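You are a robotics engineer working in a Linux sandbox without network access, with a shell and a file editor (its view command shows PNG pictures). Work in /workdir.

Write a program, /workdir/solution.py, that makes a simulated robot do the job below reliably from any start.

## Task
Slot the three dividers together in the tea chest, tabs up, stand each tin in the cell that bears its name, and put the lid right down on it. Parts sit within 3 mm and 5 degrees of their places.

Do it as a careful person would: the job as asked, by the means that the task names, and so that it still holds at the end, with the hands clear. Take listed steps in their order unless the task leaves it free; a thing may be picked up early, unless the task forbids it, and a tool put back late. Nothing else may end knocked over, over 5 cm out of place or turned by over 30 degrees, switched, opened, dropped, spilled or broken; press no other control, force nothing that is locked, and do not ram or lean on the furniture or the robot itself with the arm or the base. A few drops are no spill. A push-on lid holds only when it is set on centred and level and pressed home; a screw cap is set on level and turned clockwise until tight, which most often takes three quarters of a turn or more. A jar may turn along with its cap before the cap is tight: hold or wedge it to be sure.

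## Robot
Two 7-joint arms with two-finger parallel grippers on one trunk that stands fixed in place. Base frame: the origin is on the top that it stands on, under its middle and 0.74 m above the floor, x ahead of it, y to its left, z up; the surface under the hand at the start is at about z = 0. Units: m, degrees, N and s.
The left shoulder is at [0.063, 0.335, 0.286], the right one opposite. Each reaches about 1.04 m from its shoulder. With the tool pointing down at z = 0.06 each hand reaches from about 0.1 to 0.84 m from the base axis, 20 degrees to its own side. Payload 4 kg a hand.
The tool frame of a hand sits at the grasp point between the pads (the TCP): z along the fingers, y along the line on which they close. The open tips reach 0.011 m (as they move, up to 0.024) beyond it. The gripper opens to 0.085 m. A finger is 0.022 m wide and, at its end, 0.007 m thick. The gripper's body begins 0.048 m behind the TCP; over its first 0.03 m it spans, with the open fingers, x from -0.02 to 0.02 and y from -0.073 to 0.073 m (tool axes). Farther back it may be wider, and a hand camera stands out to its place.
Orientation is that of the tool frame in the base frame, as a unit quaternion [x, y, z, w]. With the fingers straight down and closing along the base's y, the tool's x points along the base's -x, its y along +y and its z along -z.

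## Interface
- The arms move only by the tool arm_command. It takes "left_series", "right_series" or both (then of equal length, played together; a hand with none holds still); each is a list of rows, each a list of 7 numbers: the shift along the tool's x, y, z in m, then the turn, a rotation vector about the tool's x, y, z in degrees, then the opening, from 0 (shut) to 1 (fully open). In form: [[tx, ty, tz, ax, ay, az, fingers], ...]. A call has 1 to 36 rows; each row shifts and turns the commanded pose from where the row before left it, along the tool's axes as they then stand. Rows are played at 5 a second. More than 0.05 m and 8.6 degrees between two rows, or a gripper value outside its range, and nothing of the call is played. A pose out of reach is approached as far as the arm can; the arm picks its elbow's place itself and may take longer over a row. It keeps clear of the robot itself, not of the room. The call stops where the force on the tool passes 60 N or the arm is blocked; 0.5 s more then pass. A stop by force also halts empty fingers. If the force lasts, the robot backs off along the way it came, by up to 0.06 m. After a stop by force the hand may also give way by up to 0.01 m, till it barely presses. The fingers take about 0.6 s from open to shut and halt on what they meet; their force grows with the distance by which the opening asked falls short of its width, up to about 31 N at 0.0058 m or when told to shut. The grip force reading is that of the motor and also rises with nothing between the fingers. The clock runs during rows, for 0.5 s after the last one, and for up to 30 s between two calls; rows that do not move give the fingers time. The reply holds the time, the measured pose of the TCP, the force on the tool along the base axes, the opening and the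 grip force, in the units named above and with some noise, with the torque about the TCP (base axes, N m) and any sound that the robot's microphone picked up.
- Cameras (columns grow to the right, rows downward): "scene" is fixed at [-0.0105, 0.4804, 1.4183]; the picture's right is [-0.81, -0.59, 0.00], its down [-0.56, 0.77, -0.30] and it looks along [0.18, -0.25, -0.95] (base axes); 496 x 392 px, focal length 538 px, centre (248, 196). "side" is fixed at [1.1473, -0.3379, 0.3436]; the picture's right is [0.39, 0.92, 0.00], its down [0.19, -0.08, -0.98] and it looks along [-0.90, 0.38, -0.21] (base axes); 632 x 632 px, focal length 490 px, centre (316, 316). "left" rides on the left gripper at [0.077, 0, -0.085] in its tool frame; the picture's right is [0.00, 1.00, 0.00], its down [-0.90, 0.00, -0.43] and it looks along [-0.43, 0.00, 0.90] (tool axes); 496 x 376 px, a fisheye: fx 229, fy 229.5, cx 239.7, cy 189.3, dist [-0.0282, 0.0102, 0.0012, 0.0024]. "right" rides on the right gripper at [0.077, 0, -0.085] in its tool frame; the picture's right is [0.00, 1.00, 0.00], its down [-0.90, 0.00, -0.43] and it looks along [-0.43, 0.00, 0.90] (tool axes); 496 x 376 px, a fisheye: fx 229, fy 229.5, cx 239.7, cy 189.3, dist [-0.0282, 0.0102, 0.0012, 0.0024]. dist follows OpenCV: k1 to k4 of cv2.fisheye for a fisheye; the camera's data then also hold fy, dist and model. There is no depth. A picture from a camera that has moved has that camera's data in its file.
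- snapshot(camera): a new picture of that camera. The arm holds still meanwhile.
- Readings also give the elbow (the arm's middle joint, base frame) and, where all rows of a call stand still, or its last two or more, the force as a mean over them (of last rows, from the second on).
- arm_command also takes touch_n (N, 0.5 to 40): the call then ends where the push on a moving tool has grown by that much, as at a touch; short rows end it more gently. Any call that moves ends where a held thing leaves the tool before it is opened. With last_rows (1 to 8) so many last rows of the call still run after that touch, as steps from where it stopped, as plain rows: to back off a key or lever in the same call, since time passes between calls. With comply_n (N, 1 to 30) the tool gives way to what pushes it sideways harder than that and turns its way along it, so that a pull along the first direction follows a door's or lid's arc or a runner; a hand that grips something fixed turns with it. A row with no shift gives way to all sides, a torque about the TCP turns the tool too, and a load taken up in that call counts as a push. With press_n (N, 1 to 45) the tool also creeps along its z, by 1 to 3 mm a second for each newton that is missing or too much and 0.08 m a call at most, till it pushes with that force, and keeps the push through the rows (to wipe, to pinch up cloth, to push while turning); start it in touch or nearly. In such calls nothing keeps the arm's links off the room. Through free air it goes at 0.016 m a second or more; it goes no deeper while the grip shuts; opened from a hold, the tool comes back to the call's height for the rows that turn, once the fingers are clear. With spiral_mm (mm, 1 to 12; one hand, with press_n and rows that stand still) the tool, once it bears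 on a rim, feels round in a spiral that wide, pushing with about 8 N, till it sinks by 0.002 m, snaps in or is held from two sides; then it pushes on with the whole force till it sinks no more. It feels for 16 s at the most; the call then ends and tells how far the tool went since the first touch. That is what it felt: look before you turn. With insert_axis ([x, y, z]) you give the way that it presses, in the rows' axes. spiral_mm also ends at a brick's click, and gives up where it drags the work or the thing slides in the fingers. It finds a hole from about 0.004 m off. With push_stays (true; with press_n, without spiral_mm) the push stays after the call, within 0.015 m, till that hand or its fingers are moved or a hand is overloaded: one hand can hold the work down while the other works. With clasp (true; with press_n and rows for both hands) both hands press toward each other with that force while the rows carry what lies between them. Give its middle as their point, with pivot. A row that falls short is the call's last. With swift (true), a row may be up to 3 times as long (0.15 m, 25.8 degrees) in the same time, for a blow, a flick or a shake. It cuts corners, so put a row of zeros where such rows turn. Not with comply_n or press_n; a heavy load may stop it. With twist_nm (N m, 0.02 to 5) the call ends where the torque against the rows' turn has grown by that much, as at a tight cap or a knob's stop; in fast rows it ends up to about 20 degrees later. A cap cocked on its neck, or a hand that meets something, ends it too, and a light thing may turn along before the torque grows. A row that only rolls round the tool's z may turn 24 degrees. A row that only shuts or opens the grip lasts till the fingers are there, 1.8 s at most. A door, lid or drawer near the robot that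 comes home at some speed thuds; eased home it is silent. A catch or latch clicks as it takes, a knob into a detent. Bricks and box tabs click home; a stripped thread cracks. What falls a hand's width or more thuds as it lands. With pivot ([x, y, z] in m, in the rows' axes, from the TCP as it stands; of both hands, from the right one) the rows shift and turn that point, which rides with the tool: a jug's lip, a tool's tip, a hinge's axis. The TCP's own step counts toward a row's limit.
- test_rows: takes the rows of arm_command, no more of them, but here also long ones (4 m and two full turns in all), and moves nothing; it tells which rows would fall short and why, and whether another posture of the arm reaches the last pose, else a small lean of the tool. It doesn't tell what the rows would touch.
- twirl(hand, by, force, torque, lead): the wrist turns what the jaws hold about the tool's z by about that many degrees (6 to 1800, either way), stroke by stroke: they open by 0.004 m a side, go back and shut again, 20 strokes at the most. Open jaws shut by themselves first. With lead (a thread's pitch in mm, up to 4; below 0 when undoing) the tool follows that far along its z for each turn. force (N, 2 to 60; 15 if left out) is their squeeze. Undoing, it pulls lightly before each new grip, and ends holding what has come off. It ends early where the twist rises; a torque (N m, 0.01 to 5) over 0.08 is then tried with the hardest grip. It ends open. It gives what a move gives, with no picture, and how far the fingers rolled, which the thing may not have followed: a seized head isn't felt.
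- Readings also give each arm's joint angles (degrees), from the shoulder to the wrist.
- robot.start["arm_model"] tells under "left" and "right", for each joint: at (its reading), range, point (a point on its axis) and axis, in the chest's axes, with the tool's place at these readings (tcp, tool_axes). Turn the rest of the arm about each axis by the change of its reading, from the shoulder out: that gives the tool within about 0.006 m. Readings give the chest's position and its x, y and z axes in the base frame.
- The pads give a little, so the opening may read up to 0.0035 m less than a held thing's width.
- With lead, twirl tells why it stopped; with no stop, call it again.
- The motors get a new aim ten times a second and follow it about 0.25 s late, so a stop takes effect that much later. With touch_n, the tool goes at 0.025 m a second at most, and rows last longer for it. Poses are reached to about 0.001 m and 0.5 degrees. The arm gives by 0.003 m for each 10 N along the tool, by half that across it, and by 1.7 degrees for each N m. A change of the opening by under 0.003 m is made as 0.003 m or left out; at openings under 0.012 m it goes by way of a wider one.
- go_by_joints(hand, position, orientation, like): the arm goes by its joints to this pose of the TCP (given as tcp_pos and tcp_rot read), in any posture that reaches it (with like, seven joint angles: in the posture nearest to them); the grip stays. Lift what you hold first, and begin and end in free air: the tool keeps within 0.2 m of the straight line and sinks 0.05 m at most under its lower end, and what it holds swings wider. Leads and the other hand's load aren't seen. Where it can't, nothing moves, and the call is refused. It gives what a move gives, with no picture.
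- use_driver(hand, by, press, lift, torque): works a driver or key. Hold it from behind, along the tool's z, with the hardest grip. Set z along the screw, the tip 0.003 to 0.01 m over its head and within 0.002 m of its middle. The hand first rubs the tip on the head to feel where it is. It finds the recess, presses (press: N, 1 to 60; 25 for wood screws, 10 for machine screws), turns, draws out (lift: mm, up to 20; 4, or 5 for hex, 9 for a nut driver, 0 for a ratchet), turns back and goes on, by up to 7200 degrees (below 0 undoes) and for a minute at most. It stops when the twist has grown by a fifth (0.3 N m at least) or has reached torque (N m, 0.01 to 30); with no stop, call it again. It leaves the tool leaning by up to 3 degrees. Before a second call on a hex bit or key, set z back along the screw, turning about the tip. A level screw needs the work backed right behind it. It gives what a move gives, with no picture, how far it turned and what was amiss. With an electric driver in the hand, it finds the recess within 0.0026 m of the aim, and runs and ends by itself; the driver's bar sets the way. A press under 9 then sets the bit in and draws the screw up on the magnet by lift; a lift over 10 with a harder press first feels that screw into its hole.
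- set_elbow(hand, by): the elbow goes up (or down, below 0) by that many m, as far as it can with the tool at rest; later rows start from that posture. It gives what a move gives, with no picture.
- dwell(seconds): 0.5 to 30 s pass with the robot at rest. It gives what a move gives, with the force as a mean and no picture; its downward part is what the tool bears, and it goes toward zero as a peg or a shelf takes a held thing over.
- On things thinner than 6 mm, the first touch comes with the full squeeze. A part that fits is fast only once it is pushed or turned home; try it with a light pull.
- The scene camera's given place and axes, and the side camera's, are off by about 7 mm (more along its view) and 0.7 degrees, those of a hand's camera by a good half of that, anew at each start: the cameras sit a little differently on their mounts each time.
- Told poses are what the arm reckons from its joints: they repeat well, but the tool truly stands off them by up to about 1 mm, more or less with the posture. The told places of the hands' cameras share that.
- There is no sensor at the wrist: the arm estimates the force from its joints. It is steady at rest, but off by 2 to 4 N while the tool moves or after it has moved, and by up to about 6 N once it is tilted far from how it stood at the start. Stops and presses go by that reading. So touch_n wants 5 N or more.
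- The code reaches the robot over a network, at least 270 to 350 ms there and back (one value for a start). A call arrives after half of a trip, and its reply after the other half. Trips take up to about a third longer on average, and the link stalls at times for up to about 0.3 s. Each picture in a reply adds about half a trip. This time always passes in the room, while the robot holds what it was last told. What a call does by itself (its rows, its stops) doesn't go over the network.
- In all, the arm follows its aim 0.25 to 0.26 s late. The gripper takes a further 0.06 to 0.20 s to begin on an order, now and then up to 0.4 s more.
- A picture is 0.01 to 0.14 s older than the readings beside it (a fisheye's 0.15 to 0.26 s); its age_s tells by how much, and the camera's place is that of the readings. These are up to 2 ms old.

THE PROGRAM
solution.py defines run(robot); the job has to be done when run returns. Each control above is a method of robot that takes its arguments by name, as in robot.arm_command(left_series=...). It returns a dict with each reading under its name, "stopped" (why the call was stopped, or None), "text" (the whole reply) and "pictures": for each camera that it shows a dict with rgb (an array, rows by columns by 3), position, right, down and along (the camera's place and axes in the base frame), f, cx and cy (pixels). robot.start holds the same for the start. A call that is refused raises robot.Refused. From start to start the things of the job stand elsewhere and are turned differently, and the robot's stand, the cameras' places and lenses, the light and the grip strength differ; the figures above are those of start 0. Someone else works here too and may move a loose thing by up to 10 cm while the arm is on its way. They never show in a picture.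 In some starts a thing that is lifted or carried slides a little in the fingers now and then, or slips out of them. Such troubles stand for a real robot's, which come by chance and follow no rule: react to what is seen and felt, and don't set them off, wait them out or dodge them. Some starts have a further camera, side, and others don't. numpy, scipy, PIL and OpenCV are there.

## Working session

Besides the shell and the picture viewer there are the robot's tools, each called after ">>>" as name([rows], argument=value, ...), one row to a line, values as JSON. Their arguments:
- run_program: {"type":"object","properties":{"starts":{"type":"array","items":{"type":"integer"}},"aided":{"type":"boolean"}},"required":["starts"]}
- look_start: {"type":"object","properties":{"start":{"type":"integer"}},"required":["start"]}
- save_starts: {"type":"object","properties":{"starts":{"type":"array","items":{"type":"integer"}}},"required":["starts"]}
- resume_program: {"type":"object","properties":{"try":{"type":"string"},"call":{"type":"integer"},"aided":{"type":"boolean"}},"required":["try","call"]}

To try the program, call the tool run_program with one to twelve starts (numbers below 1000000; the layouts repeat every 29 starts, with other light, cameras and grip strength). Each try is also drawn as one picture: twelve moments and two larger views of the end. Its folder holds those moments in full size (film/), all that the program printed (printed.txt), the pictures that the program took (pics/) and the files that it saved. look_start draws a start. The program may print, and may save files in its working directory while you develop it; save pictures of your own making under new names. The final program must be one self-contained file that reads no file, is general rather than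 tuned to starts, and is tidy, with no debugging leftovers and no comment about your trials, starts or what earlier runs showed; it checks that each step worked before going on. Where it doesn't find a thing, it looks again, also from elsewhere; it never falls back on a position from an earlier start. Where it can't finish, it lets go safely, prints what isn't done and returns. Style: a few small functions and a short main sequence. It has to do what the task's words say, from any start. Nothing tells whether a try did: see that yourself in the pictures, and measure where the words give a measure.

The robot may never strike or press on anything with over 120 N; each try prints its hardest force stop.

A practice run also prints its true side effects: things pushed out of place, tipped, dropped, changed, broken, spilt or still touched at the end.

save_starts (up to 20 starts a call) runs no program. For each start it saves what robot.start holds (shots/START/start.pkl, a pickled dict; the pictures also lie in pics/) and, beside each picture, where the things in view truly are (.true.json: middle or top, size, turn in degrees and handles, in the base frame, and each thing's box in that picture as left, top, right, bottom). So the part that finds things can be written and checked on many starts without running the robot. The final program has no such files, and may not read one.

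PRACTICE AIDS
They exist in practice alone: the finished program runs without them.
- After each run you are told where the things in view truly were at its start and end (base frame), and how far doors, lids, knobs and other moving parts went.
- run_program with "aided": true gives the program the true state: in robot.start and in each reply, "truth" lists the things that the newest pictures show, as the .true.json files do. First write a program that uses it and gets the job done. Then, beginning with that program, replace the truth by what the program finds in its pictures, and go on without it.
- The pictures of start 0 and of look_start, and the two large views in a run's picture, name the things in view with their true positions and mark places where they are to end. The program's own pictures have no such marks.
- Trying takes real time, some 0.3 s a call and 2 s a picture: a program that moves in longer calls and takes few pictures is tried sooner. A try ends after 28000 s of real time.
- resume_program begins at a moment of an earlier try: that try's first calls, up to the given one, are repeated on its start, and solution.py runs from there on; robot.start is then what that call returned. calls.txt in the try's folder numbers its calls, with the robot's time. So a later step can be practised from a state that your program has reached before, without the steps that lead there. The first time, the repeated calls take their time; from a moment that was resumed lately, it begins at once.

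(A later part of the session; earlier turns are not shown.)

```bash
cd /workdir; ls -la . src dev runs; cat src/a_geometry.py src/b_things.py
```

```text
.:
total 40
drwxr-xr-x  8 agent agent 4096 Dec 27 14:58 .
drwxr-xr-x 22 root  root  4096 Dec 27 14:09 ..
drwxr-xr-x  2 agent agent 4096 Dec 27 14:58 dev
drwxr-xr-x  2 agent agent 4096 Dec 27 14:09 pics
drwxr-xr-x  5 agent agent 4096 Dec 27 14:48 runs
drwxr-xr-x 31 agent agent 4096 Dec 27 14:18 shots
-rw-r--r--  1 agent agent 5111 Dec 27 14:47 solution.py
drwxr-xr-x  2 agent agent 4096 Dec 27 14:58 src
drwxr-xr-x  3 agent agent 4096 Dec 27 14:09 start0

dev:
total 5380
drwxr-xr-x 2 agent agent    4096 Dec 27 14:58 .
drwxr-xr-x 8 agent agent    4096 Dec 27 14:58 ..
-rw-r--r-- 1 agent agent    1870 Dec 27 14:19 base.py
-rw-r--r-- 1 agent agent     293 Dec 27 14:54 cal13.pkl
-rw-r--r-- 1 agent agent     924 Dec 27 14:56 env.py
-rw-r--r-- 1 agent agent    2471 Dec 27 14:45 geo.py
-rw-r--r-- 1 agent agent  106974 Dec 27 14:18 lay.png
-rw-r--r-- 1 agent agent    1694 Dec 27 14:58 lib.py
-rw-r--r-- 1 agent agent 2328942 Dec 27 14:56 m1.png
-rw-r--r-- 1 agent agent 3000643 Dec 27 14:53 m2.png
-rw-r--r-- 1 agent agent    3095 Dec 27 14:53 m_all.py
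-rw-r--r-- 1 agent agent    1278 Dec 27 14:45 m_chest.py
-rw-r--r-- 1 agent agent    4790 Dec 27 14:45 meas.py
-rw-r--r-- 1 agent agent     405 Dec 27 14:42 mont.py
-rw-r--r-- 1 agent agent    3121 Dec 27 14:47 mot.py
-rw-r--r-- 1 agent agent     857 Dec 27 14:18 plotlay.py
-rw-r--r-- 1 agent agent     758 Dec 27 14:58 t_find.py
-rw-r--r-- 1 agent agent     680 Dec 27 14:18 tab.py

runs:
total 20
drwxr-xr-x 5 agent agent 4096 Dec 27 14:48 .
drwxr-xr-x 8 agent agent 4096 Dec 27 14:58 ..
drwxr-xr-x 3 agent agent 4096 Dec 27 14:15 002_start1
drwxr-xr-x 4 agent agent 4096 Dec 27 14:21 004_start0
drwxr-xr-x 4 agent agent 4096 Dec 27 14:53 005_start13

src:
total 32
drwxr-xr-x 2 agent agent  4096 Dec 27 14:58 .
drwxr-xr-x 8 agent agent  4096 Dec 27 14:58 ..
-rw-r--r-- 1 agent agent  1725 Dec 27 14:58 a_geometry.py
-rw-r--r-- 1 agent agent  6741 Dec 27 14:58 b_things.py
-rw-r--r-- 1 agent agent 11724 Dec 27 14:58 c_sight.py
"""Slot the dividers into the tea chest, stand the tins in their cells and put the lid on.

Lengths are in mm and angles in degrees; a pose is a 4 x 4 matrix. Every thing is a few painted
boxes. It is found by its colours and then measured by fitting its edges to a hand's picture.
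"""
from itertools import product

import cv2
import numpy as np
from numpy.linalg import inv, norm
from scipy.spatial.transform import Rotation


class Trouble(Exception):
    """A step did not work."""


# ---------------------------------------------------------------- poses

def pose(shift=(0, 0, 0), turn=(0, 0, 0)):
    matrix = np.eye(4)
    matrix[:3, :3] = Rotation.from_rotvec(turn, degrees=True).as_matrix()
    matrix[:3, 3] = shift
    return matrix


def upright(x=0, y=0, z=0, yaw=0):
    return pose((x, y, z), (0, 0, yaw))


def raised(place, by):
    return upright(z=by) @ place


def pointing_down(x, y, z, yaw, lean=0):
    """A tool pose; the camera stands out toward yaw, and the wrist leans that way."""
    return upright(x, y, z, yaw) @ pose(turn=(180, 0, 0)) @ pose(turn=(0, -lean, 0))


def step(start, end):
    """Shift and turn from one pose to another, in the axes of the first."""
    change = inv(start) @ end
    return np.r_[change[:3, 3], Rotation.from_matrix(change[:3, :3]).as_rotvec(degrees=True)]


def near(start, end, mm, degrees):
    change = step(start, end)
    return norm(change[:3]) <= mm and norm(change[3:]) <= degrees


def carry(place, points):
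    return points @ place[:3, :3].T + place[:3, 3]


def unit(vectors):
    return vectors / (norm(vectors, axis=-1, keepdims=True) + 1e-12)


def dot(a, b):
    return (a * b).sum(-1)


def wrap(angle):
    return (angle + 180) % 360 - 180


# ---------------------------------------------------------------- the things

# Linear RGB, as a share of the table's. Nothing is measured against a surface that is "vague".
PAINTS = {
    "table": (1, 1, 1), "vague": (0.1, 0.1, 0.1),
    "walnut": (0.20, 0.09, 0.06), "oak": (0.40, 0.21, 0.11), "maple": (1.0, 0.78, 0.45),
    "mint": (0.10, 0.38, 0.13), "assam": (0.80, 0.07, 0.07), "earl grey": (0.08, 0.21, 0.66),
    "lemon": (0.95, 0.70, 0.09), "rooibos": (1.05, 0.30, 0.06), "breakfast": (0.06, 0.06, 0.08),
}
PAINT = {name: number for number, name in enumerate(PAINTS)}
COLOURS = np.array(list(PAINTS.values()))

FLOOR, LEDGE, RIM = 10, 46, 54         # heights in the chest: floor, outer wall and lining
GROOVES = (-57.5, 15.5)                # where the two cross dividers stand
CELLS = {"lemon": (-80, 30.5, 34), "rooibos": (-21, 30.5, 62), "breakfast": (59, 30.5, 76),
         "mint": (-80, -30.5, 34), "assam": (-21, -30.5, 62), "earl grey": (59, -30.5, 76)}


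def mirrored(boxes):
    """Boxes (x0, x1, y0, y1, z0, z1, paint) and their mirror images in x and y."""
    return list(dict.fromkeys((*sorted((i * b[0], i * b[1])), *sorted((j * b[2], j * b[3])), *b[4:])
                              for b in boxes for i in (1, -1) for j in (1, -1)))


def ring(outer, inner, bottom, top, paint):
    return mirrored([(-outer[0], outer[0], inner[1], outer[1], bottom, top, paint),
                     (inner[0], outer[0], -outer[1], outer[1], bottom, top, paint)])


def between_slots(half_length, slots):
    ends = [-half_length, *(x + side for x in slots for side in (-3.5, 3.5)), half_length]
    return list(zip(ends[::2], ends[1::2]))


def chest_boxes():
    lining = [(a, b, *y, FLOOR, RIM, "maple") for a, b in between_slots(104, GROOVES)
              for y in ((58.5, 62.5), (-62.5, -58.5))]
    labels = [(x - length / 2 - 2, x + length / 2 + 2, y - 27, y + 27, FLOOR, FLOOR + 0.3, name)
              for name, (x, y, length) in CELLS.items()]
    return ([(-111, 111, -69.5, 69.5, 0, FLOOR, "walnut")] + lining + labels
            + ring((111, 69.5), (104, 62.5), 0, LEDGE, "walnut")
            + mirrored([(100, 104, 3.5, 62.5, FLOOR, RIM, "maple")]))


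def divider_boxes(half_length, slots_below, slots_above, tabs, half_tab):
    spans = [(*x, 0, 20, "maple") for x in between_slots(half_length, slots_below)]
    spans += [(*x, 20, 40, "maple") for x in between_slots(half_length, slots_above)]
    for x in tabs:
        flat = half_tab - 6
        spans += [(x - flat, x + flat, 40, 58, "maple"),
                  (x - half_tab, x - flat, 40, 58, "vague"), (x + flat, x + half_tab, 40, 58, "vague")]
    return [(a, b, -2.5, 2.5, *rest) for a, b, *rest in spans]


def stand_boxes():
    rails = [(-55, 55, y + 3.3, y + 9.8, 6, 22, "oak") for y in (-45, 0, 45)]
    return mirrored([(-55, 55, -65, 65, 0, 6, "oak")] + rails)


def lid_boxes():
    return (ring((111, 69.5), (95, 53.3), 29, 35, "walnut") + ring((111, 69.5), (106, 64.5), 0, 29, "walnut")
            + [(-16, 16, -69.5, 69.5, 29, 35, "walnut"), (-13, 13, -13, 13, 35, 56, "vague")])


def tin_boxes(name):
    half = CELLS[name][2] / 2
    return [(-half, half, -25, 25, 0, 46, name), (-8, 8, -8, 8, 46, 62, "vague")]


def gripper_boxes(opening):
    inner = opening / 2
    tip = np.sqrt(57 ** 2 - (inner - 6) ** 2) - 33
    return mirrored([(-11, 11, inner, inner + 8, tip - 38, tip, "vague"),
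                     (-13, 13, inner, inner + 14, tip - 38, tip - 16, "vague"),
                     (-15, 15, inner, inner + 32, tip - 60, tip - 34, "vague"),
                     (-20, 20, inner / 2 + 3, 73, -78, tip - 52, "vague"),
                     (-20, 20, -73, 73, -78, -50, "vague")])


class Thing:
    """Boxes at a pose; a thing that rests in or on a holder moves with it."""

    def __init__(self, name, boxes, rounding=0.7, handle=None, home=None, symmetric=True):
        self.name, self.rounding, self.handle, self.home = name, rounding, handle, home
        self.flips = (0, 180) if symmetric else (0,)
        corners = np.array([box[:6] for box in boxes], float)
        self.low, self.high = corners[:, 0::2], corners[:, 1::2]
        self.paint = np.array([PAINT[box[6]] for box in boxes])
        self.holder = self.local = None

    @property
    def pose(self):
        if self.holder is None:
            return self.local
        return None if self.holder.pose is None else self.holder.pose @ self.local

    def put(self, place, holder=None):
        self.holder = holder
        self.local = place if holder is None else inv(holder.pose) @ place

    def edges(self, spacing):
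        """Points along the boxes' edges, each with the normals of the two faces that meet there."""
        found, axes = [], np.eye(3)
        for low, high in zip(self.low, self.high):
            middle, half = (low + high) / 2, (high - low) / 2
            for axis, i, j in product(range(3), (1, -1), (1, -1)):
                count = int(2 * half[axis] / spacing + 0.5)
                first, second = i * axes[axis - 1], j * axes[axis - 2]
                for along in (np.arange(count) * 2 + 1) / max(count, 1) - 1:
                    found.append((middle + half * (first + second + along * axes[axis]), first, second))
        return np.array(found).transpose(1, 0, 2)

    def hit(self, origin, rays):
        """Range, paint and upward share of the surface that each ray meets first."""
        place = inv(self.pose)
        start, slopes = carry(place, origin), 1 / (rays @ place[:3, :3].T + 1e-12)
        reach, paint, top = np.full(len(rays), np.inf), np.zeros(len(rays), int), np.ones(len(rays), bool)
        which = np.arange(len(rays))
        for low, high in (self.low.min(0)[None], self.high.max(0)[None]), (self.low, self.high):
            a, b = (low - start) * slopes[which, None], (high - start) * slopes[which, None]
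            enter = np.minimum(a, b)
            met = np.where((enter.max(2) <= np.maximum(a, b).min(2)) & (enter.max(2) > 0), enter.max(2), np.inf)
            rows = np.nonzero(np.isfinite(met.min(1)))[0]
            which, box = which[rows], met[rows].argmin(1)
        reach[which], paint[which], top[which] = met[rows, box], self.paint[box], enter[rows, box].argmax(1) == 2
        return reach, paint, top

    def gap(self, points):
        """Least distance of the points from the thing."""
        own = carry(inv(self.pose), points)[:, None]
        return norm(np.maximum(np.maximum(self.low - own, own - self.high), 0), axis=2).min()


def first_hit(things, origin, rays):
    hits = np.array([thing.hit(origin, rays) for thing in things], float)
    reach, paint, top = hits[hits[:, 0].argmin(0), :, np.arange(len(rays))].T
    return reach, paint.astype(int), top > 0
```

```bash
cd /workdir; cat src/c_sight.py; cat dev/lib.py dev/tab.py dev/t_find.py dev/mot.py dev/mont.py
```

```text
# ---------------------------------------------------------------- sight

CAMERA_IN_TOOL = pose((77, 0, -85), (0, -25.41, 0)) @ pose(turn=(0, 0, 90))


class Picture:
    """A picture in linear light with the table white, and the camera that took it."""

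    def __init__(self, shot, hand=None):
        self.told = pose(1000 * np.asarray(shot["position"]))
        self.told[:3, :3] = Rotation.from_matrix(np.transpose([shot["right"], shot["down"], shot["along"]])).as_matrix()
        self.focal = np.array([shot["f"], shot.get("fy", shot["f"])])
        self.centre, self.dist = np.array([shot["cx"], shot["cy"]]), shot.get("dist")
        light = ((np.asarray(shot["rgb"], np.float32)[..., :3] / 255 + 0.055) / 1.055) ** 2.4
        grey = light.min(2)
        low, high = np.percentile(grey, (70, 90))
        self.light = light / light[(grey >= low) & (grey <= high)].mean(0)
        self.hand, self.fingers = hand, []
        if hand:
            self.tool = self.told @ inv(CAMERA_IN_TOOL)
            self.fingers = [Thing("gripper", gripper_boxes(hand.width))]
            self.fingers[0].put(self.tool)

    @property
    def camera(self):
        return self.told @ self.hand.mount if self.hand else self.told

    def radius(self, angle):
        if self.dist is None:
            return np.tan(np.minimum(angle, 1.5))
        return angle * np.polyval([*self.dist[::-1], 1], angle ** 2)

    def project(self, points, camera=None):
        seen = carry(inv(self.camera if camera is None else camera), points)
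        angle = np.arctan2(norm(seen[..., :2], axis=-1), seen[..., 2])
        return unit(seen[..., :2]) * self.radius(angle)[..., None] * self.focal + self.centre

    def rays(self, pixels):
        flat, angles = (pixels - self.centre) / self.focal, np.linspace(0, 1.4, 1000)
        angle = np.interp(norm(flat, axis=-1), self.radius(angles), angles)[:, None]
        return np.hstack([unit(flat) * np.sin(angle), np.cos(angle)]) @ self.camera[:3, :3].T

    def shows(self, pixels):
        inside = ((pixels > 4) & (pixels < np.array(self.light.shape[1::-1]) - 5)).all(-1)
        return inside if self.dist is None else inside & (norm(pixels - self.centre, axis=-1) < 232)

    def sample(self, pixels):
        flat = pixels.reshape(len(pixels), -1, 2).astype(np.float32)
        return cv2.remap(self.light, flat, None, cv2.INTER_CUBIC).clip(0).reshape(*pixels.shape[:-1], 3)


def outline(picture, group, others, spacing=4):
    """Where the group's edges should show: points, the way across them and the change of colour."""
    eye, points, lines = picture.camera[:3, 3], [], []
    for thing in group:
        corner, first, second = thing.edges(spacing)
        line = np.cross(first, second)
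        across = unit(np.cross(line, corner - carry(inv(thing.pose), eye)))
        across *= np.sign(dot(across, first + second))[:, None]
        against_background = dot(across, first) * dot(across, second) > 0
        bulge = np.where(against_background[:, None], across, unit(first + second))
        rounding = thing.rounding * (abs(corner[:, 2:] - FLOOR) > 0.5)
        points.append(carry(thing.pose, corner + rounding * (bulge - first - second)))
        lines.append(carry(thing.pose, corner + line) - carry(thing.pose, corner))
        points[-1] = np.stack([points[-1], carry(thing.pose, corner)])
    (points, corners), lines = np.hstack(points), np.vstack(lines)
    pixels, distance = picture.project(corners), norm(corners - eye, axis=1)
    tangent = picture.project(corners + lines) - pixels
    everything = group + others + picture.fingers
    keep = picture.shows(pixels) & (norm(tangent, axis=1) * distance > 0.3 * picture.focal[0])
    keep[keep] = first_hit(everything, eye, unit(corners[keep] - eye))[0] > distance[keep] - 0.5
    points, pixels, normal = points[keep], pixels[keep], unit(tangent[keep])[:, ::-1] * (1, -1)
    beside = pixels + np.array([-2.5, -0.3, 0.3, 2.5])[:, None, None] * normal
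    _, paint, top = first_hit(everything, eye, picture.rays(beside.reshape(-1, 2)))
    tone = np.sqrt(COLOURS[paint] * np.where(top, 1, 0.5)[:, None]).reshape(4, -1, 3)
    change = tone[2] - tone[1]
    keep = ((paint.reshape(4, -1) != PAINT["vague"]).all(0) & (norm(change, axis=1) > 0.15)
            & (tone[0] == tone[1]).all(1) & (tone[2] == tone[3]).all(1))
    return points[keep], normal[keep], unit(change[keep])


def find_edges(picture, points, normal, change, reach):
    """The edge of the right colours within reach of each point: its pixel, and whether there is one."""
    offsets = np.arange(-reach - 1.25, reach + 1.3, 0.25)
    pixels, tangent = picture.project(points), normal[:, ::-1] * (1, -1)
    light = picture.sample(pixels[:, None, None] + offsets[:, None, None] * normal[:, None, None]
                           + np.arange(-2, 3)[:, None] * tangent[:, None, None]).mean(2)
    rise, offsets = light[:, 8:] - light[:, :-8], offsets[4:-4]
    tone = np.sqrt((light[:, 8:] + light[:, :-8]).mean(1, keepdims=True) / 2 + 0.01)
    slope = dot(rise / tone, change[:, None])
    before, peak, after = slope[:, :-2], slope[:, 1:-1], slope[:, 2:]
    merit = (peak >= before) * (peak > after) * (peak > 0.07) * np.sqrt(abs(peak)) / (1 + (offsets[1:-1] / reach) ** 2)
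    best = np.arange(len(points)), merit.argmax(1)
    before, peak, after = before[best], peak[best], after[best]
    offset = offsets[1:-1][best[1]] + 0.125 * (before - after) / np.minimum(before - 2 * peak + after, -1e-9)
    return pixels + offset[:, None] * normal, merit[best] > 0


def fit(pictures, group, others, give, about=None, calibrate=False, reaches=(5, 3, 2)):
    """Move group[0] onto the edges seen, by about `give` (mm, degrees) in the axes of `about`.

    With calibrate the camera's place on the hand is found too. Returns the share of edges that match.
    """
    thing, hand = group[0], pictures[0].hand
    first, mount = thing.pose, hand.mount if hand else None
    about = first if about is None else about
    give = np.r_[give, [5, 5, 5, 0.6, 0.6, 0.6] if calibrate else np.zeros(6)]
    free, change = np.nonzero(give)[0], np.zeros(12)

    def moved(change):
        return about @ pose(change[:3], change[3:6]) @ inv(about)

    def misses(change):
        shifted, fix = moved(change), pose(change[6:9], change[9:])
        return np.concatenate([dot(picture.project(carry(shifted, points), camera @ fix) - pixels, normal)
                               for picture, camera, points, pixels, normal in matches])

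    cameras = [picture.camera for picture in pictures]
    for reach in reaches:
        matches, expected = [], 0
        for picture, camera in zip(pictures, cameras):
            points, normal, colours = outline(picture, group, others)
            expected += len(points)
            if len(points):
                pixels, seen = find_edges(picture, points, normal, colours, reach)
                matches.append((picture, camera, carry(inv(moved(change)), points[seen]), pixels[seen], normal[seen]))
        if expected < 20:
            return 0.0
        for _ in range(6):
            miss = misses(change)
            slopes = np.transpose([(misses(change + 0.01 * np.eye(12)[i]) - miss) / 0.01 for i in free])
            weighted = slopes.T / (0.4 ** 2 * (1 + (4 * miss / reach) ** 2))
            change[free] -= np.linalg.solve(weighted @ slopes + np.diag(give[free] ** -2.0),
                                            weighted @ miss + change[free] / give[free] ** 2)
        thing.put(moved(change) @ first, thing.holder)
        if calibrate:
            hand.mount = mount @ pose(change[6:9], change[9:])
    return (abs(misses(change)) < 0.8).sum() / expected


def search(picture, group, others, span, turns):
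    """Move group[0] over the table, by up to span and by one of the turns, to where its edges show best."""
    thing, first = group[0], group[0].pose
    steps = np.arange(-span, span + 1, 2.5)
    shifts = np.array(list(product(steps, steps, [0])))
    best = -np.inf, first
    for turn in turns:
        thing.put(first @ upright(yaw=turn), thing.holder)
        points, normal, change = outline(picture, group, others, spacing=thing.high.max() / 10)
        if len(points) > 10:
            pixels = picture.project(points + shifts[:, None])
            rise = np.sqrt(picture.sample(pixels + 2.5 * normal)) - np.sqrt(picture.sample(pixels - 2.5 * normal))
            score = (np.clip(dot(rise, change) / 0.3, -0.3, 1) * picture.shows(pixels)).sum(1) / (len(points) + 10)
            if score.max() > best[0]:
                best = score.max(), pose(shifts[score.argmax()]) @ thing.pose
    thing.put(best[1], thing.holder)


def likeness(light, paint):
    """How much each pixel looks like the paint, in any shade and with some glare."""
    seen, own = np.log(light + 0.02), np.log(COLOURS[paint] + 0.02)
    shade = (seen - own).mean(-1)
    off, hue = seen - own - shade[..., None], own - own.mean()
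    along = dot(off, unit(hue))
    return np.exp(-0.5 * ((shade / 0.6) ** 2 + (along / (0.12 + 0.3 * norm(hue))) ** 2
                          + (dot(off, off) - along ** 2) / (0.08 + 0.06 * norm(hue)) ** 2))


GRID = 4
TABLE = np.stack(np.meshgrid(np.arange(-100, 760, GRID), np.arange(-820, 820, GRID), [0.0], indexing="ij"), -1)[:, :, 0]


def paint_map(pictures, paint, height):
    """How much each spot of the table, at that height, looks like the paint in the pictures."""
    total, weights = 0, 1e-3
    for picture in pictures:
        points = TABLE + (0, 0, height)
        pixels, rays = picture.project(points), points - picture.camera[:3, 3]
        weight = picture.shows(pixels) * unit(rays)[..., 2] ** 4 * picture.focal[0] / norm(rays, axis=-1)
        for fingers in picture.fingers:
            weight[weight > 0] *= np.isinf(fingers.hit(picture.camera[:3, 3], rays[weight > 0])[0])
        total, weights = total + weight * likeness(picture.sample(pixels), paint), weights + weight
    return (total / weights).astype(np.float32)


def likely_places(pictures, group, others, count=3):
    """Poses on the table where the group's colours show as from above, the best first, with scores."""
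    thing = group[0]
    thing.put(np.eye(4))
    steps = np.arange(-36, 37) * GRID
    below = np.array(list(product(steps, steps, [0.0]))) - (0, 0, 1e6)
    reach, paint, _ = first_hit(group, np.array([0, 0, 1e6]), unit(below))
    height, paint = (1e6 - reach).reshape(73, 73), paint.reshape(73, 73)
    body = np.isfinite(height).astype(np.uint8)
    around = cv2.dilate(body, np.ones((9, 9))) - cv2.dilate(body, np.ones((3, 3)))
    paints = [p for p in np.unique(paint[body > 0]) if p != PAINT["vague"]]
    maps = [paint_map(pictures, p, np.median(height[paint == p])) for p in paints]
    scores, yaws = [], np.arange(0, 360 // len(thing.flips), 6)
    for yaw in yaws:
        spin = cv2.getRotationMatrix2D((36, 36), float(yaw), 1)
        masks = [np.float32((paint == p) / (paint == p).sum() - around / around.sum()) for p in paints]
        scores.append(np.mean([cv2.filter2D(seen, -1, cv2.warpAffine(mask, spin, (73, 73)), borderType=cv2.BORDER_CONSTANT)
                               for seen, mask in zip(maps, masks)], axis=0))
    score, yaw = np.max(scores, axis=0), yaws[np.argmax(scores, axis=0)]
    for other in others:
        own = carry(inv(other.pose), TABLE)[..., :2]
        score[((own > other.low.min(0)[:2] - 8) & (own < other.high.max(0)[:2] + 8)).all(-1)] = -1
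    places = []
    for _ in range(count):
        spot = np.unravel_index(score.argmax(), score.shape)
        places.append((upright(*TABLE[spot], yaw[spot]), score[spot]))
        score[norm(TABLE - TABLE[spot], axis=-1) < 50] = -1
    thing.put(None)
    return places


import sys,pickle,time,glob
sys.path.insert(0,'/workdir/dev')
for f in sorted(glob.glob('/workdir/src/[a-y]_*.py')): exec(compile(open(f).read(),f,'exec'))
from tab import truth
np.set_printoptions(precision=2,suppress=True,linewidth=170)
class FakeHand:
    def __init__(s,width=85): s.width=width; s.mount=np.eye(4); s.pose=None
def make():
    T=dict(chest=Thing('tea chest',chest_boxes(),symmetric=False),stand=Thing('divider stand',stand_boxes(),symmetric=False),lid=Thing('tea chest lid',lid_boxes()),
      long=Thing('long divider',divider_boxes(103.5,[GROOVES[0]],[GROOVES[1]],[-21],20)),twin=Thing('twin tab divider',divider_boxes(62,[],[0],[-30,30],15)),middle=Thing('middle tab divider',divider_boxes(62,[0],[],[0],20)))
    for n in CELLS: T[n]=Thing(n+' tin',tin_boxes(n),rounding=2.5)
    for n,y in(('long',-45),('twin',0),('middle',45)): T[n].holder=T['stand']; T[n].local=upright(0,y,6)
    return T
def true_pose(t):
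    return upright(t['centre'][0]*1e3,t['centre'][1]*1e3,t['foot_top_z'][0]*1e3,t['yaw']+(90 if 'stand' in t['name'] else 0))
def show(pic,group,others=(),sc=2):
    im=(np.clip(pic.light*.55,0,1)**(1/2.2)*255).astype(np.uint8)[...,::-1]; im=cv2.resize(im,None,fx=sc,fy=sc,interpolation=cv2.INTER_CUBIC)
    D=lambda P,c:[cv2.circle(im,tuple(np.round((p+.5)*sc-.5).astype(int).tolist()),1,c,-1) for p in P if abs(p).max()<1e4]
    for f in pic.fingers: D(pic.project(carry(f.pose,f.edges(2)[0])),(0,160,255))
    if group:
        P,n,c=outline(pic,list(group),list(others))
        if len(P):
            q,ok=find_edges(pic,P,n,c,2); px=pic.project(P); good=ok&(norm(q-px,axis=1)<.8)
            D(px[good],(0,255,0)); D(px[~good],(0,0,255))
    return im
import json,glob,pickle
def truth(s):
    T={}
    for f in glob.glob(f'/workdir/shots/{s}/pics/*.true.json'):
        for t in json.load(open(f))['things']:
            T.setdefault(t['name'],t)
    return T
if __name__=='__main__':
  for s in range(29):
    T=truth(s)
    st=pickle.load(open(f'/workdir/shots/{s}/start.pkl','rb'))
    print('==',s, st['left_tcp_pos'],st['right_tcp_pos'],list(st['pictures']), st['chest position'], st['pictures']['scene']['position'])
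    for n in sorted(T):
        t=T[n]; print('   ',n.ljust(20),t['centre'],t['size'],t['yaw'],t['tilt'], {k:v for k,v in t.items() if k not in('name','centre','size','yaw','tilt','box','foot_top_z')} or '')
exec(open('/workdir/dev/lib.py').read())
t0=time.time()
for s in map(int,sys.argv[1:]):
    st=pickle.load(open(f'shots/{s}/start.pkl','rb')); tr=truth(s)
    P=[Picture(st['pictures']['scene'])]+[Picture(st['pictures'][k],FakeHand()) for k in('left','right')]
    T=make(); out=[]; known=[]
    for n in ['chest','lid','stand',*CELLS]:
        g=[T[n]]+[t for t in T.values() if t.holder is T[n]]
        c=likely_places(P,g,known,2); e=step(true_pose(tr[T[n].name]),c[0][0])
        T[n].put(c[0][0]); known.append(T[n])
        y=e[5] if len(T[n].flips)==1 else (e[5]+90)%180-90
        out.append('%s%s %d/%d %.2f>%.2f'%('**' if norm(e[:2])>25 or abs(y)>30 else '',n[:3],norm(e[:2]),y,c[0][1],c[1][1]))
    print(s,' | '.join(out))
print(time.time()-t0)
import pickle
import numpy as np, cv2
from scipy.spatial.transform import Rotation as Rot
np.set_printoptions(precision=2,suppress=True,linewidth=170)
MM=1e-3
inv=np.linalg.inv
def pose(p=(0,0,0), rotvec=(0,0,0)):
    T=np.eye(4); T[:3,:3]=Rot.from_rotvec(rotvec,degrees=True).as_matrix(); T[:3,3]=p; return T
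def level(x,y,yaw,z=0): return pose((x,y,z),(0,0,yaw))
def vec(T): return np.r_[T[:3,3],Rot.from_matrix(T[:3,:3]).as_rotvec(degrees=True)]
def tool(p,yaw,lean=0):
    "yaw: where the camera stands out to"
    return pose(p,(0,0,yaw))@pose(rotvec=(180,0,0))@pose(rotvec=(0,lean,0))
class Arm:
    def __init__(s,robot,side):
        s.robot,s.side=robot,side; s.sign=1 if side=='right' else -1
        s.S=np.array([.06,-.33*s.sign,.286]); s.r=robot.start; s.aim=s.told(); s.g=1.
    def told(s):
        T=pose(s.r[s.side+'_tcp_pos']); T[:3,:3]=Rot.from_quat(s.r[s.side+'_tcp_rot']).as_matrix(); return T
    def joints(s,T):
        w=T[:3,3]-.3095*T[:3,2]-s.S; d=np.linalg.norm(w); a,b=.4208,.3143
        ac=lambda c:np.degrees(np.arccos(np.clip(c,-1,1)))
        h=np.degrees(np.arctan2(w[1],w[0])); q4=180-ac((a*a+b*b-d*d)/(2*a*b)); q2=ac(w[2]/d)-ac((a*a+d*d-b*b)/(2*a*d))
        q5,q6,q7=(Rot.from_euler('ZY',[h,q2+q4],degrees=True).inv()*Rot.from_matrix(T[:3,:3])).as_euler('ZYZ',degrees=True)
        return np.array([s.sign*h,q2,0,q4,-s.sign*q5,q6,(s.sign*(180-q7)+180)%360-180])
    def log(s,tag):
        e=vec(s.told()@inv(s.aim)); r=s.r; k=s.side
        print(k,tag,'p',s.aim[:3,3]*1e3,'err',(s.told()-s.aim)[:3,3]*1e3,e[3:],'F',r[k+'_contact_force'],'w',r[k+'_width'],r[k+'_gripper_force'],r['stopped'],'t',r['t'],'q',r[k+'_joint angles'])
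        ex=[l for l in r['text'].split('\n') if not l.startswith(('t:','left_','right_','chest',k+' joints allow'))]
        if ex: print('   TEXT',ex)
    def jump(s,T):
        q=s.joints(T)
        s.r=s.robot.go_by_joints(hand=s.side,position=T[:3,3].tolist(),orientation=Rot.from_matrix(T[:3,:3]).as_quat().tolist(),like=q.tolist())
        s.aim=T; s.log('jump'); print('   like',q)
    def go(s,T=None,g=None,step=.03,ang=7,hold=0,**kw):
        T=s.aim if T is None else T; s.g=s.g if g is None else g
        d=vec(inv(s.aim)@T); n=int(max(1,np.ceil(np.linalg.norm(d[:3])/step),np.ceil(np.linalg.norm(d[3:])/ang)))
        P=[s.aim@pose(d[:3]*u,d[3:]*u) for u in np.linspace(0,1,n+1)]
        rows=[[*map(float,vec(inv(a)@b)),s.g] for a,b in zip(P,P[1:])]+[[0,0,0,0,0,0,s.g]]*hold
        for i in range(0,len(rows),36):
            s.r=s.robot.arm_command(**{s.side+'_series':rows[i:i+36]},**kw)
            if s.r['stopped']: break
        s.aim=T; s.log('go')
        e=vec(inv(T)@s.told())
        if s.r['stopped'] or np.linalg.norm(e[:3])>.005 or np.linalg.norm(e[3:])>2:
            s.aim=s.told(); return False
        return True
    def up(s,dz,**kw): return s.go(pose((0,0,dz))@s.aim,**kw)
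SHOTS=[]
def snap(a,tag=''):
    r=a.robot.snapshot(camera=a.side)
    SHOTS.append(dict(tag=tag,side=a.side,pic=r['pictures'][a.side],aim=a.aim.copy(),w=a.r[a.side+'_width'],truth=r.get('truth')))
    pickle.dump(SHOTS,open('shots.pkl','wb'))
import sys,cv2,numpy as np
out,cols,sc=sys.argv[1],int(sys.argv[2]),float(sys.argv[3])
ims=[cv2.imread(f) for f in sys.argv[4:]]
h,w=ims[0].shape[:2]
ims=[cv2.resize(i,(int(w*sc),int(h*sc)),interpolation=cv2.INTER_CUBIC if sc>1 else cv2.INTER_AREA) for i in ims]
while len(ims)%cols: ims.append(np.zeros_like(ims[0]))
cv2.imwrite(out,np.vstack([np.hstack(ims[i:i+cols]) for i in range(0,len(ims),cols)]))
```

```bash
cd /workdir; ls runs/005_start13 runs/005_start13/pics | head -80; ls shots/0 shots/0/pics; cat solution.py | tail -60; python dev/tab.py | head -16
```

```text
runs/005_start13:
calls.txt
film
film.png
pics
printed.txt
shots.pkl
solution.py

runs/005_start13/pics:
000_left.json
000_left.png
000_right.json
000_right.png
000_scene.json
000_scene.png
000_side.json
000_side.png
008_left.json
008_left.png
011_left.json
011_left.png
013_left.json
013_left.png
016_left.json
016_left.png
018_left.json
018_left.png
022_left.json
022_left.png
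024_left.json
024_left.png
027_left.json
027_left.png
030_left.json
030_left.png
032_left.json
032_left.png
035_left.json
035_left.png
042_right.json
042_right.png
045_right.json
045_right.png
047_right.json
047_right.png
050_right.json
050_right.png
052_right.json
052_right.png
056_right.json
056_right.png
058_right.json
058_right.png
061_right.json
061_right.png
063_right.json
063_right.png
066_right.json
066_right.png
069_right.json
069_right.png
072_right.json
072_right.png
074_right.json
074_right.png
077_right.json
077_right.png
079_right.json
079_right.png
081_right.json
081_right.png
085_right.json
085_right.png
089_left.json
089_left.png
096_right.json
096_right.png
098_right.json
098_right.png
shots/0:
pics
start.pkl

shots/0/pics:
000_left.json
000_left.png
000_left.true.json
000_right.json
000_right.png
000_right.true.json
000_scene.json
000_scene.png
000_scene.true.json
000_side.json
000_side.png
000_side.true.json
        d=vec(inv(s.aim)@T); n=int(max(1,np.ceil(np.linalg.norm(d[:3])/step),np.ceil(np.linalg.norm(d[3:])/ang)))
        P=[s.aim@pose(d[:3]*u,d[3:]*u) for u in np.linspace(0,1,n+1)]
        rows=[[*map(float,vec(inv(a)@b)),s.g] for a,b in zip(P,P[1:])]+[[0,0,0,0,0,0,s.g]]*hold
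        for i in range(0,len(rows),36):
            s.r=s.robot.arm_command(**{s.side+'_series':rows[i:i+36]},**kw)
            if s.r['stopped']: break
        s.aim=T; s.log('go')
        e=vec(inv(T)@s.told())
        if s.r['stopped'] or np.linalg.norm(e[:3])>.005 or np.linalg.norm(e[3:])>2:
            s.aim=s.told(); return False
        return True
    def up(s,dz,**kw): return s.go(pose((0,0,dz))@s.aim,**kw)
SHOTS=[]
def snap(a,tag=''):
    r=a.robot.snapshot(camera=a.side)
    SHOTS.append(dict(tag=tag,side=a.side,pic=r['pictures'][a.side],aim=a.aim.copy(),w=a.r[a.side+'_width'],truth=r.get('truth')))
    pickle.dump(SHOTS,open('shots.pkl','wb'))

def run(robot):
    R = Arm(robot, 'right'); L = Arm(robot, 'left')
    T = {t['name']: level(*t['centre'][:2], t['yaw']) for t in robot.start['truth']}
    C = T['tea chest']
    for A in (L, R):
        A.jump(tool((.24, -.55*A.sign, .25), 0))
    for A in (L, R):
        for i,(yaw, dx, dy, z) in enumerate(((-90,0,0,.1), (0,0,0,.1), (90,0,0,.1), (90,.05,0,.12), (90,-.05,0,.16))):
            G = tool((C[0,3]+dx, C[1,3]+dy, z), yaw+45*A.sign)
            if i == 0: A.jump(pose((0,0,.06))@G)
            A.go(G, hold=1); snap(A, 'chest')
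        A.up(.05)
        if A is L:
            for n in ('assam tin', 'lemon tin'):
                for yaw in (-60, 0, 60):
                    A.go(tool((*T[n][:2,3], .11), yaw), hold=1); snap(A, n)
            A.up(.05)
            A.jump(tool((.24, -.55*A.sign, .25), 0))
    S = T['twin tab divider']
    for yaw in (90, 45, 0, -45, -90):
        R.go(tool((*S[:2,3], .11), yaw), hold=1); snap(R, 'stand')
    R.up(.03)
    for yaw in (-60, 0, 60):
        R.go(tool((*T['tea chest lid'][:2,3], .11), yaw), hold=1); snap(R, 'lid')
    for n, x in (('long divider', -.021), ('twin tab divider', .03), ('middle tab divider', 0), ('tea chest lid', 0)):
        lid = 'lid' in n
        G = T[n] @ tool((x, 0, .064 if lid else .074), 0 if abs(vec(T[n])[5]) < 90 else 180)
        R.go(pose((0,0,.05))@G, g=.4 if lid else .25, hold=1); snap(R, 'over '+n)
        R.go(G, step=.01, hold=1); snap(R, 'at '+n)
        R.go(g=0); snap(R, 'grip '+n)
        R.up(.09, step=.015)
        H = tool((.42, -.08, .2), 0)
        R.go(H, hold=2); snap(R, 'held '+n)
        if n == 'long divider':
            L.jump(pose((.45, .12, .2))@pose(rotvec=(0,0,-90))@pose(rotvec=(180,0,0))@pose(rotvec=(0,60,0))@pose(rotvec=(0,0,180)))
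            L.go(pose((0,-.1,-.06))@L.aim)
        if lid:
            R.up(.06)
        snap(L, 'side '+n)
        R.go(pose((0,0,.09))@G)
        R.go(G, step=.005, touch_n=6)
        R.go(g=.4 if lid else .25); R.up(.05)
== 0 [0.5078, 0.3682, 0.2893] [0.3764, 0.0043, 0.2885] ['scene', 'right', 'left', 'side'] [-0.0, 0.0001, 0.2859] [-0.0105  0.4804  1.4183]
    assam tin            [0.364, 0.367, 0.031] [0.062, 0.05, 0.062] 121.0 0 
    breakfast tin        [0.409, 0.481, 0.031] [0.076, 0.05, 0.062] -148.0 0 
    divider stand        [0.246, -0.149, 0.011] [0.13, 0.11, 0.022] 88.0 0 
    earl grey tin        [0.124, 0.124, 0.031] [0.076, 0.05, 0.062] -140.0 0 
    lemon tin            [0.447, 0.256, 0.031] [0.034, 0.05, 0.062] -176.0 0 
    long divider         [0.247, -0.104, 0.035] [0.207, 0.005, 0.058] 178.0 0 
    middle tab divider   [0.244, -0.194, 0.035] [0.124, 0.005, 0.058] 178.0 0 
    mint tin             [0.07, 0.437, 0.031] [0.034, 0.05, 0.062] -166.0 0 
    rooibos tin          [0.186, 0.281, 0.031] [0.062, 0.05, 0.062] -58.0 0 
    tea chest            [0.267, 0.061, 0.027] [0.222, 0.139, 0.054] 86.0 0 
    tea chest lid        [0.322, -0.343, 0.028] [0.222, 0.139, 0.056] 166.0 0 
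    twin tab divider     [0.246, -0.149, 0.035] [0.124, 0.005, 0.058] 178.0 0 
== 1 [0.5139, 0.1768, 0.2619] [0.4318, -0.1586, 0.2692] ['scene', 'right', 'left', 'side'] [-0.0, 0.0001, 0.2859] [-0.0945  0.0303  1.1574]
    assam tin            [0.176, -0.192, 0.031] [0.062, 0.05, 0.062] -71.0 0 
    breakfast tin        [0.289, -0.454, 0.031] [0.076, 0.05, 0.062] 103.0 0 Traceback (most recent call last):
  File "/workdir/dev/tab.py", line 12, in <module>
    print('==',s, st['left_tcp_pos'],st['right_tcp_pos'],list(st['pictures']), st['chest position'], st['pictures']['scene']['position'])
    ~~~~~^^^^^^^^^^^^^^^^^^^^^^^^^^^^^^^^^^^^^^^^^^^^^^^^^^^^^^^^^^^^^^^^^^^^^^^^^^^^^^^^^^^^^^^^^^^^^^^^^^^^^^^^^^^^^^^^^^^^^^^^^^^^^^^^
BrokenPipeError: [Errno 32] Broken pipe
```

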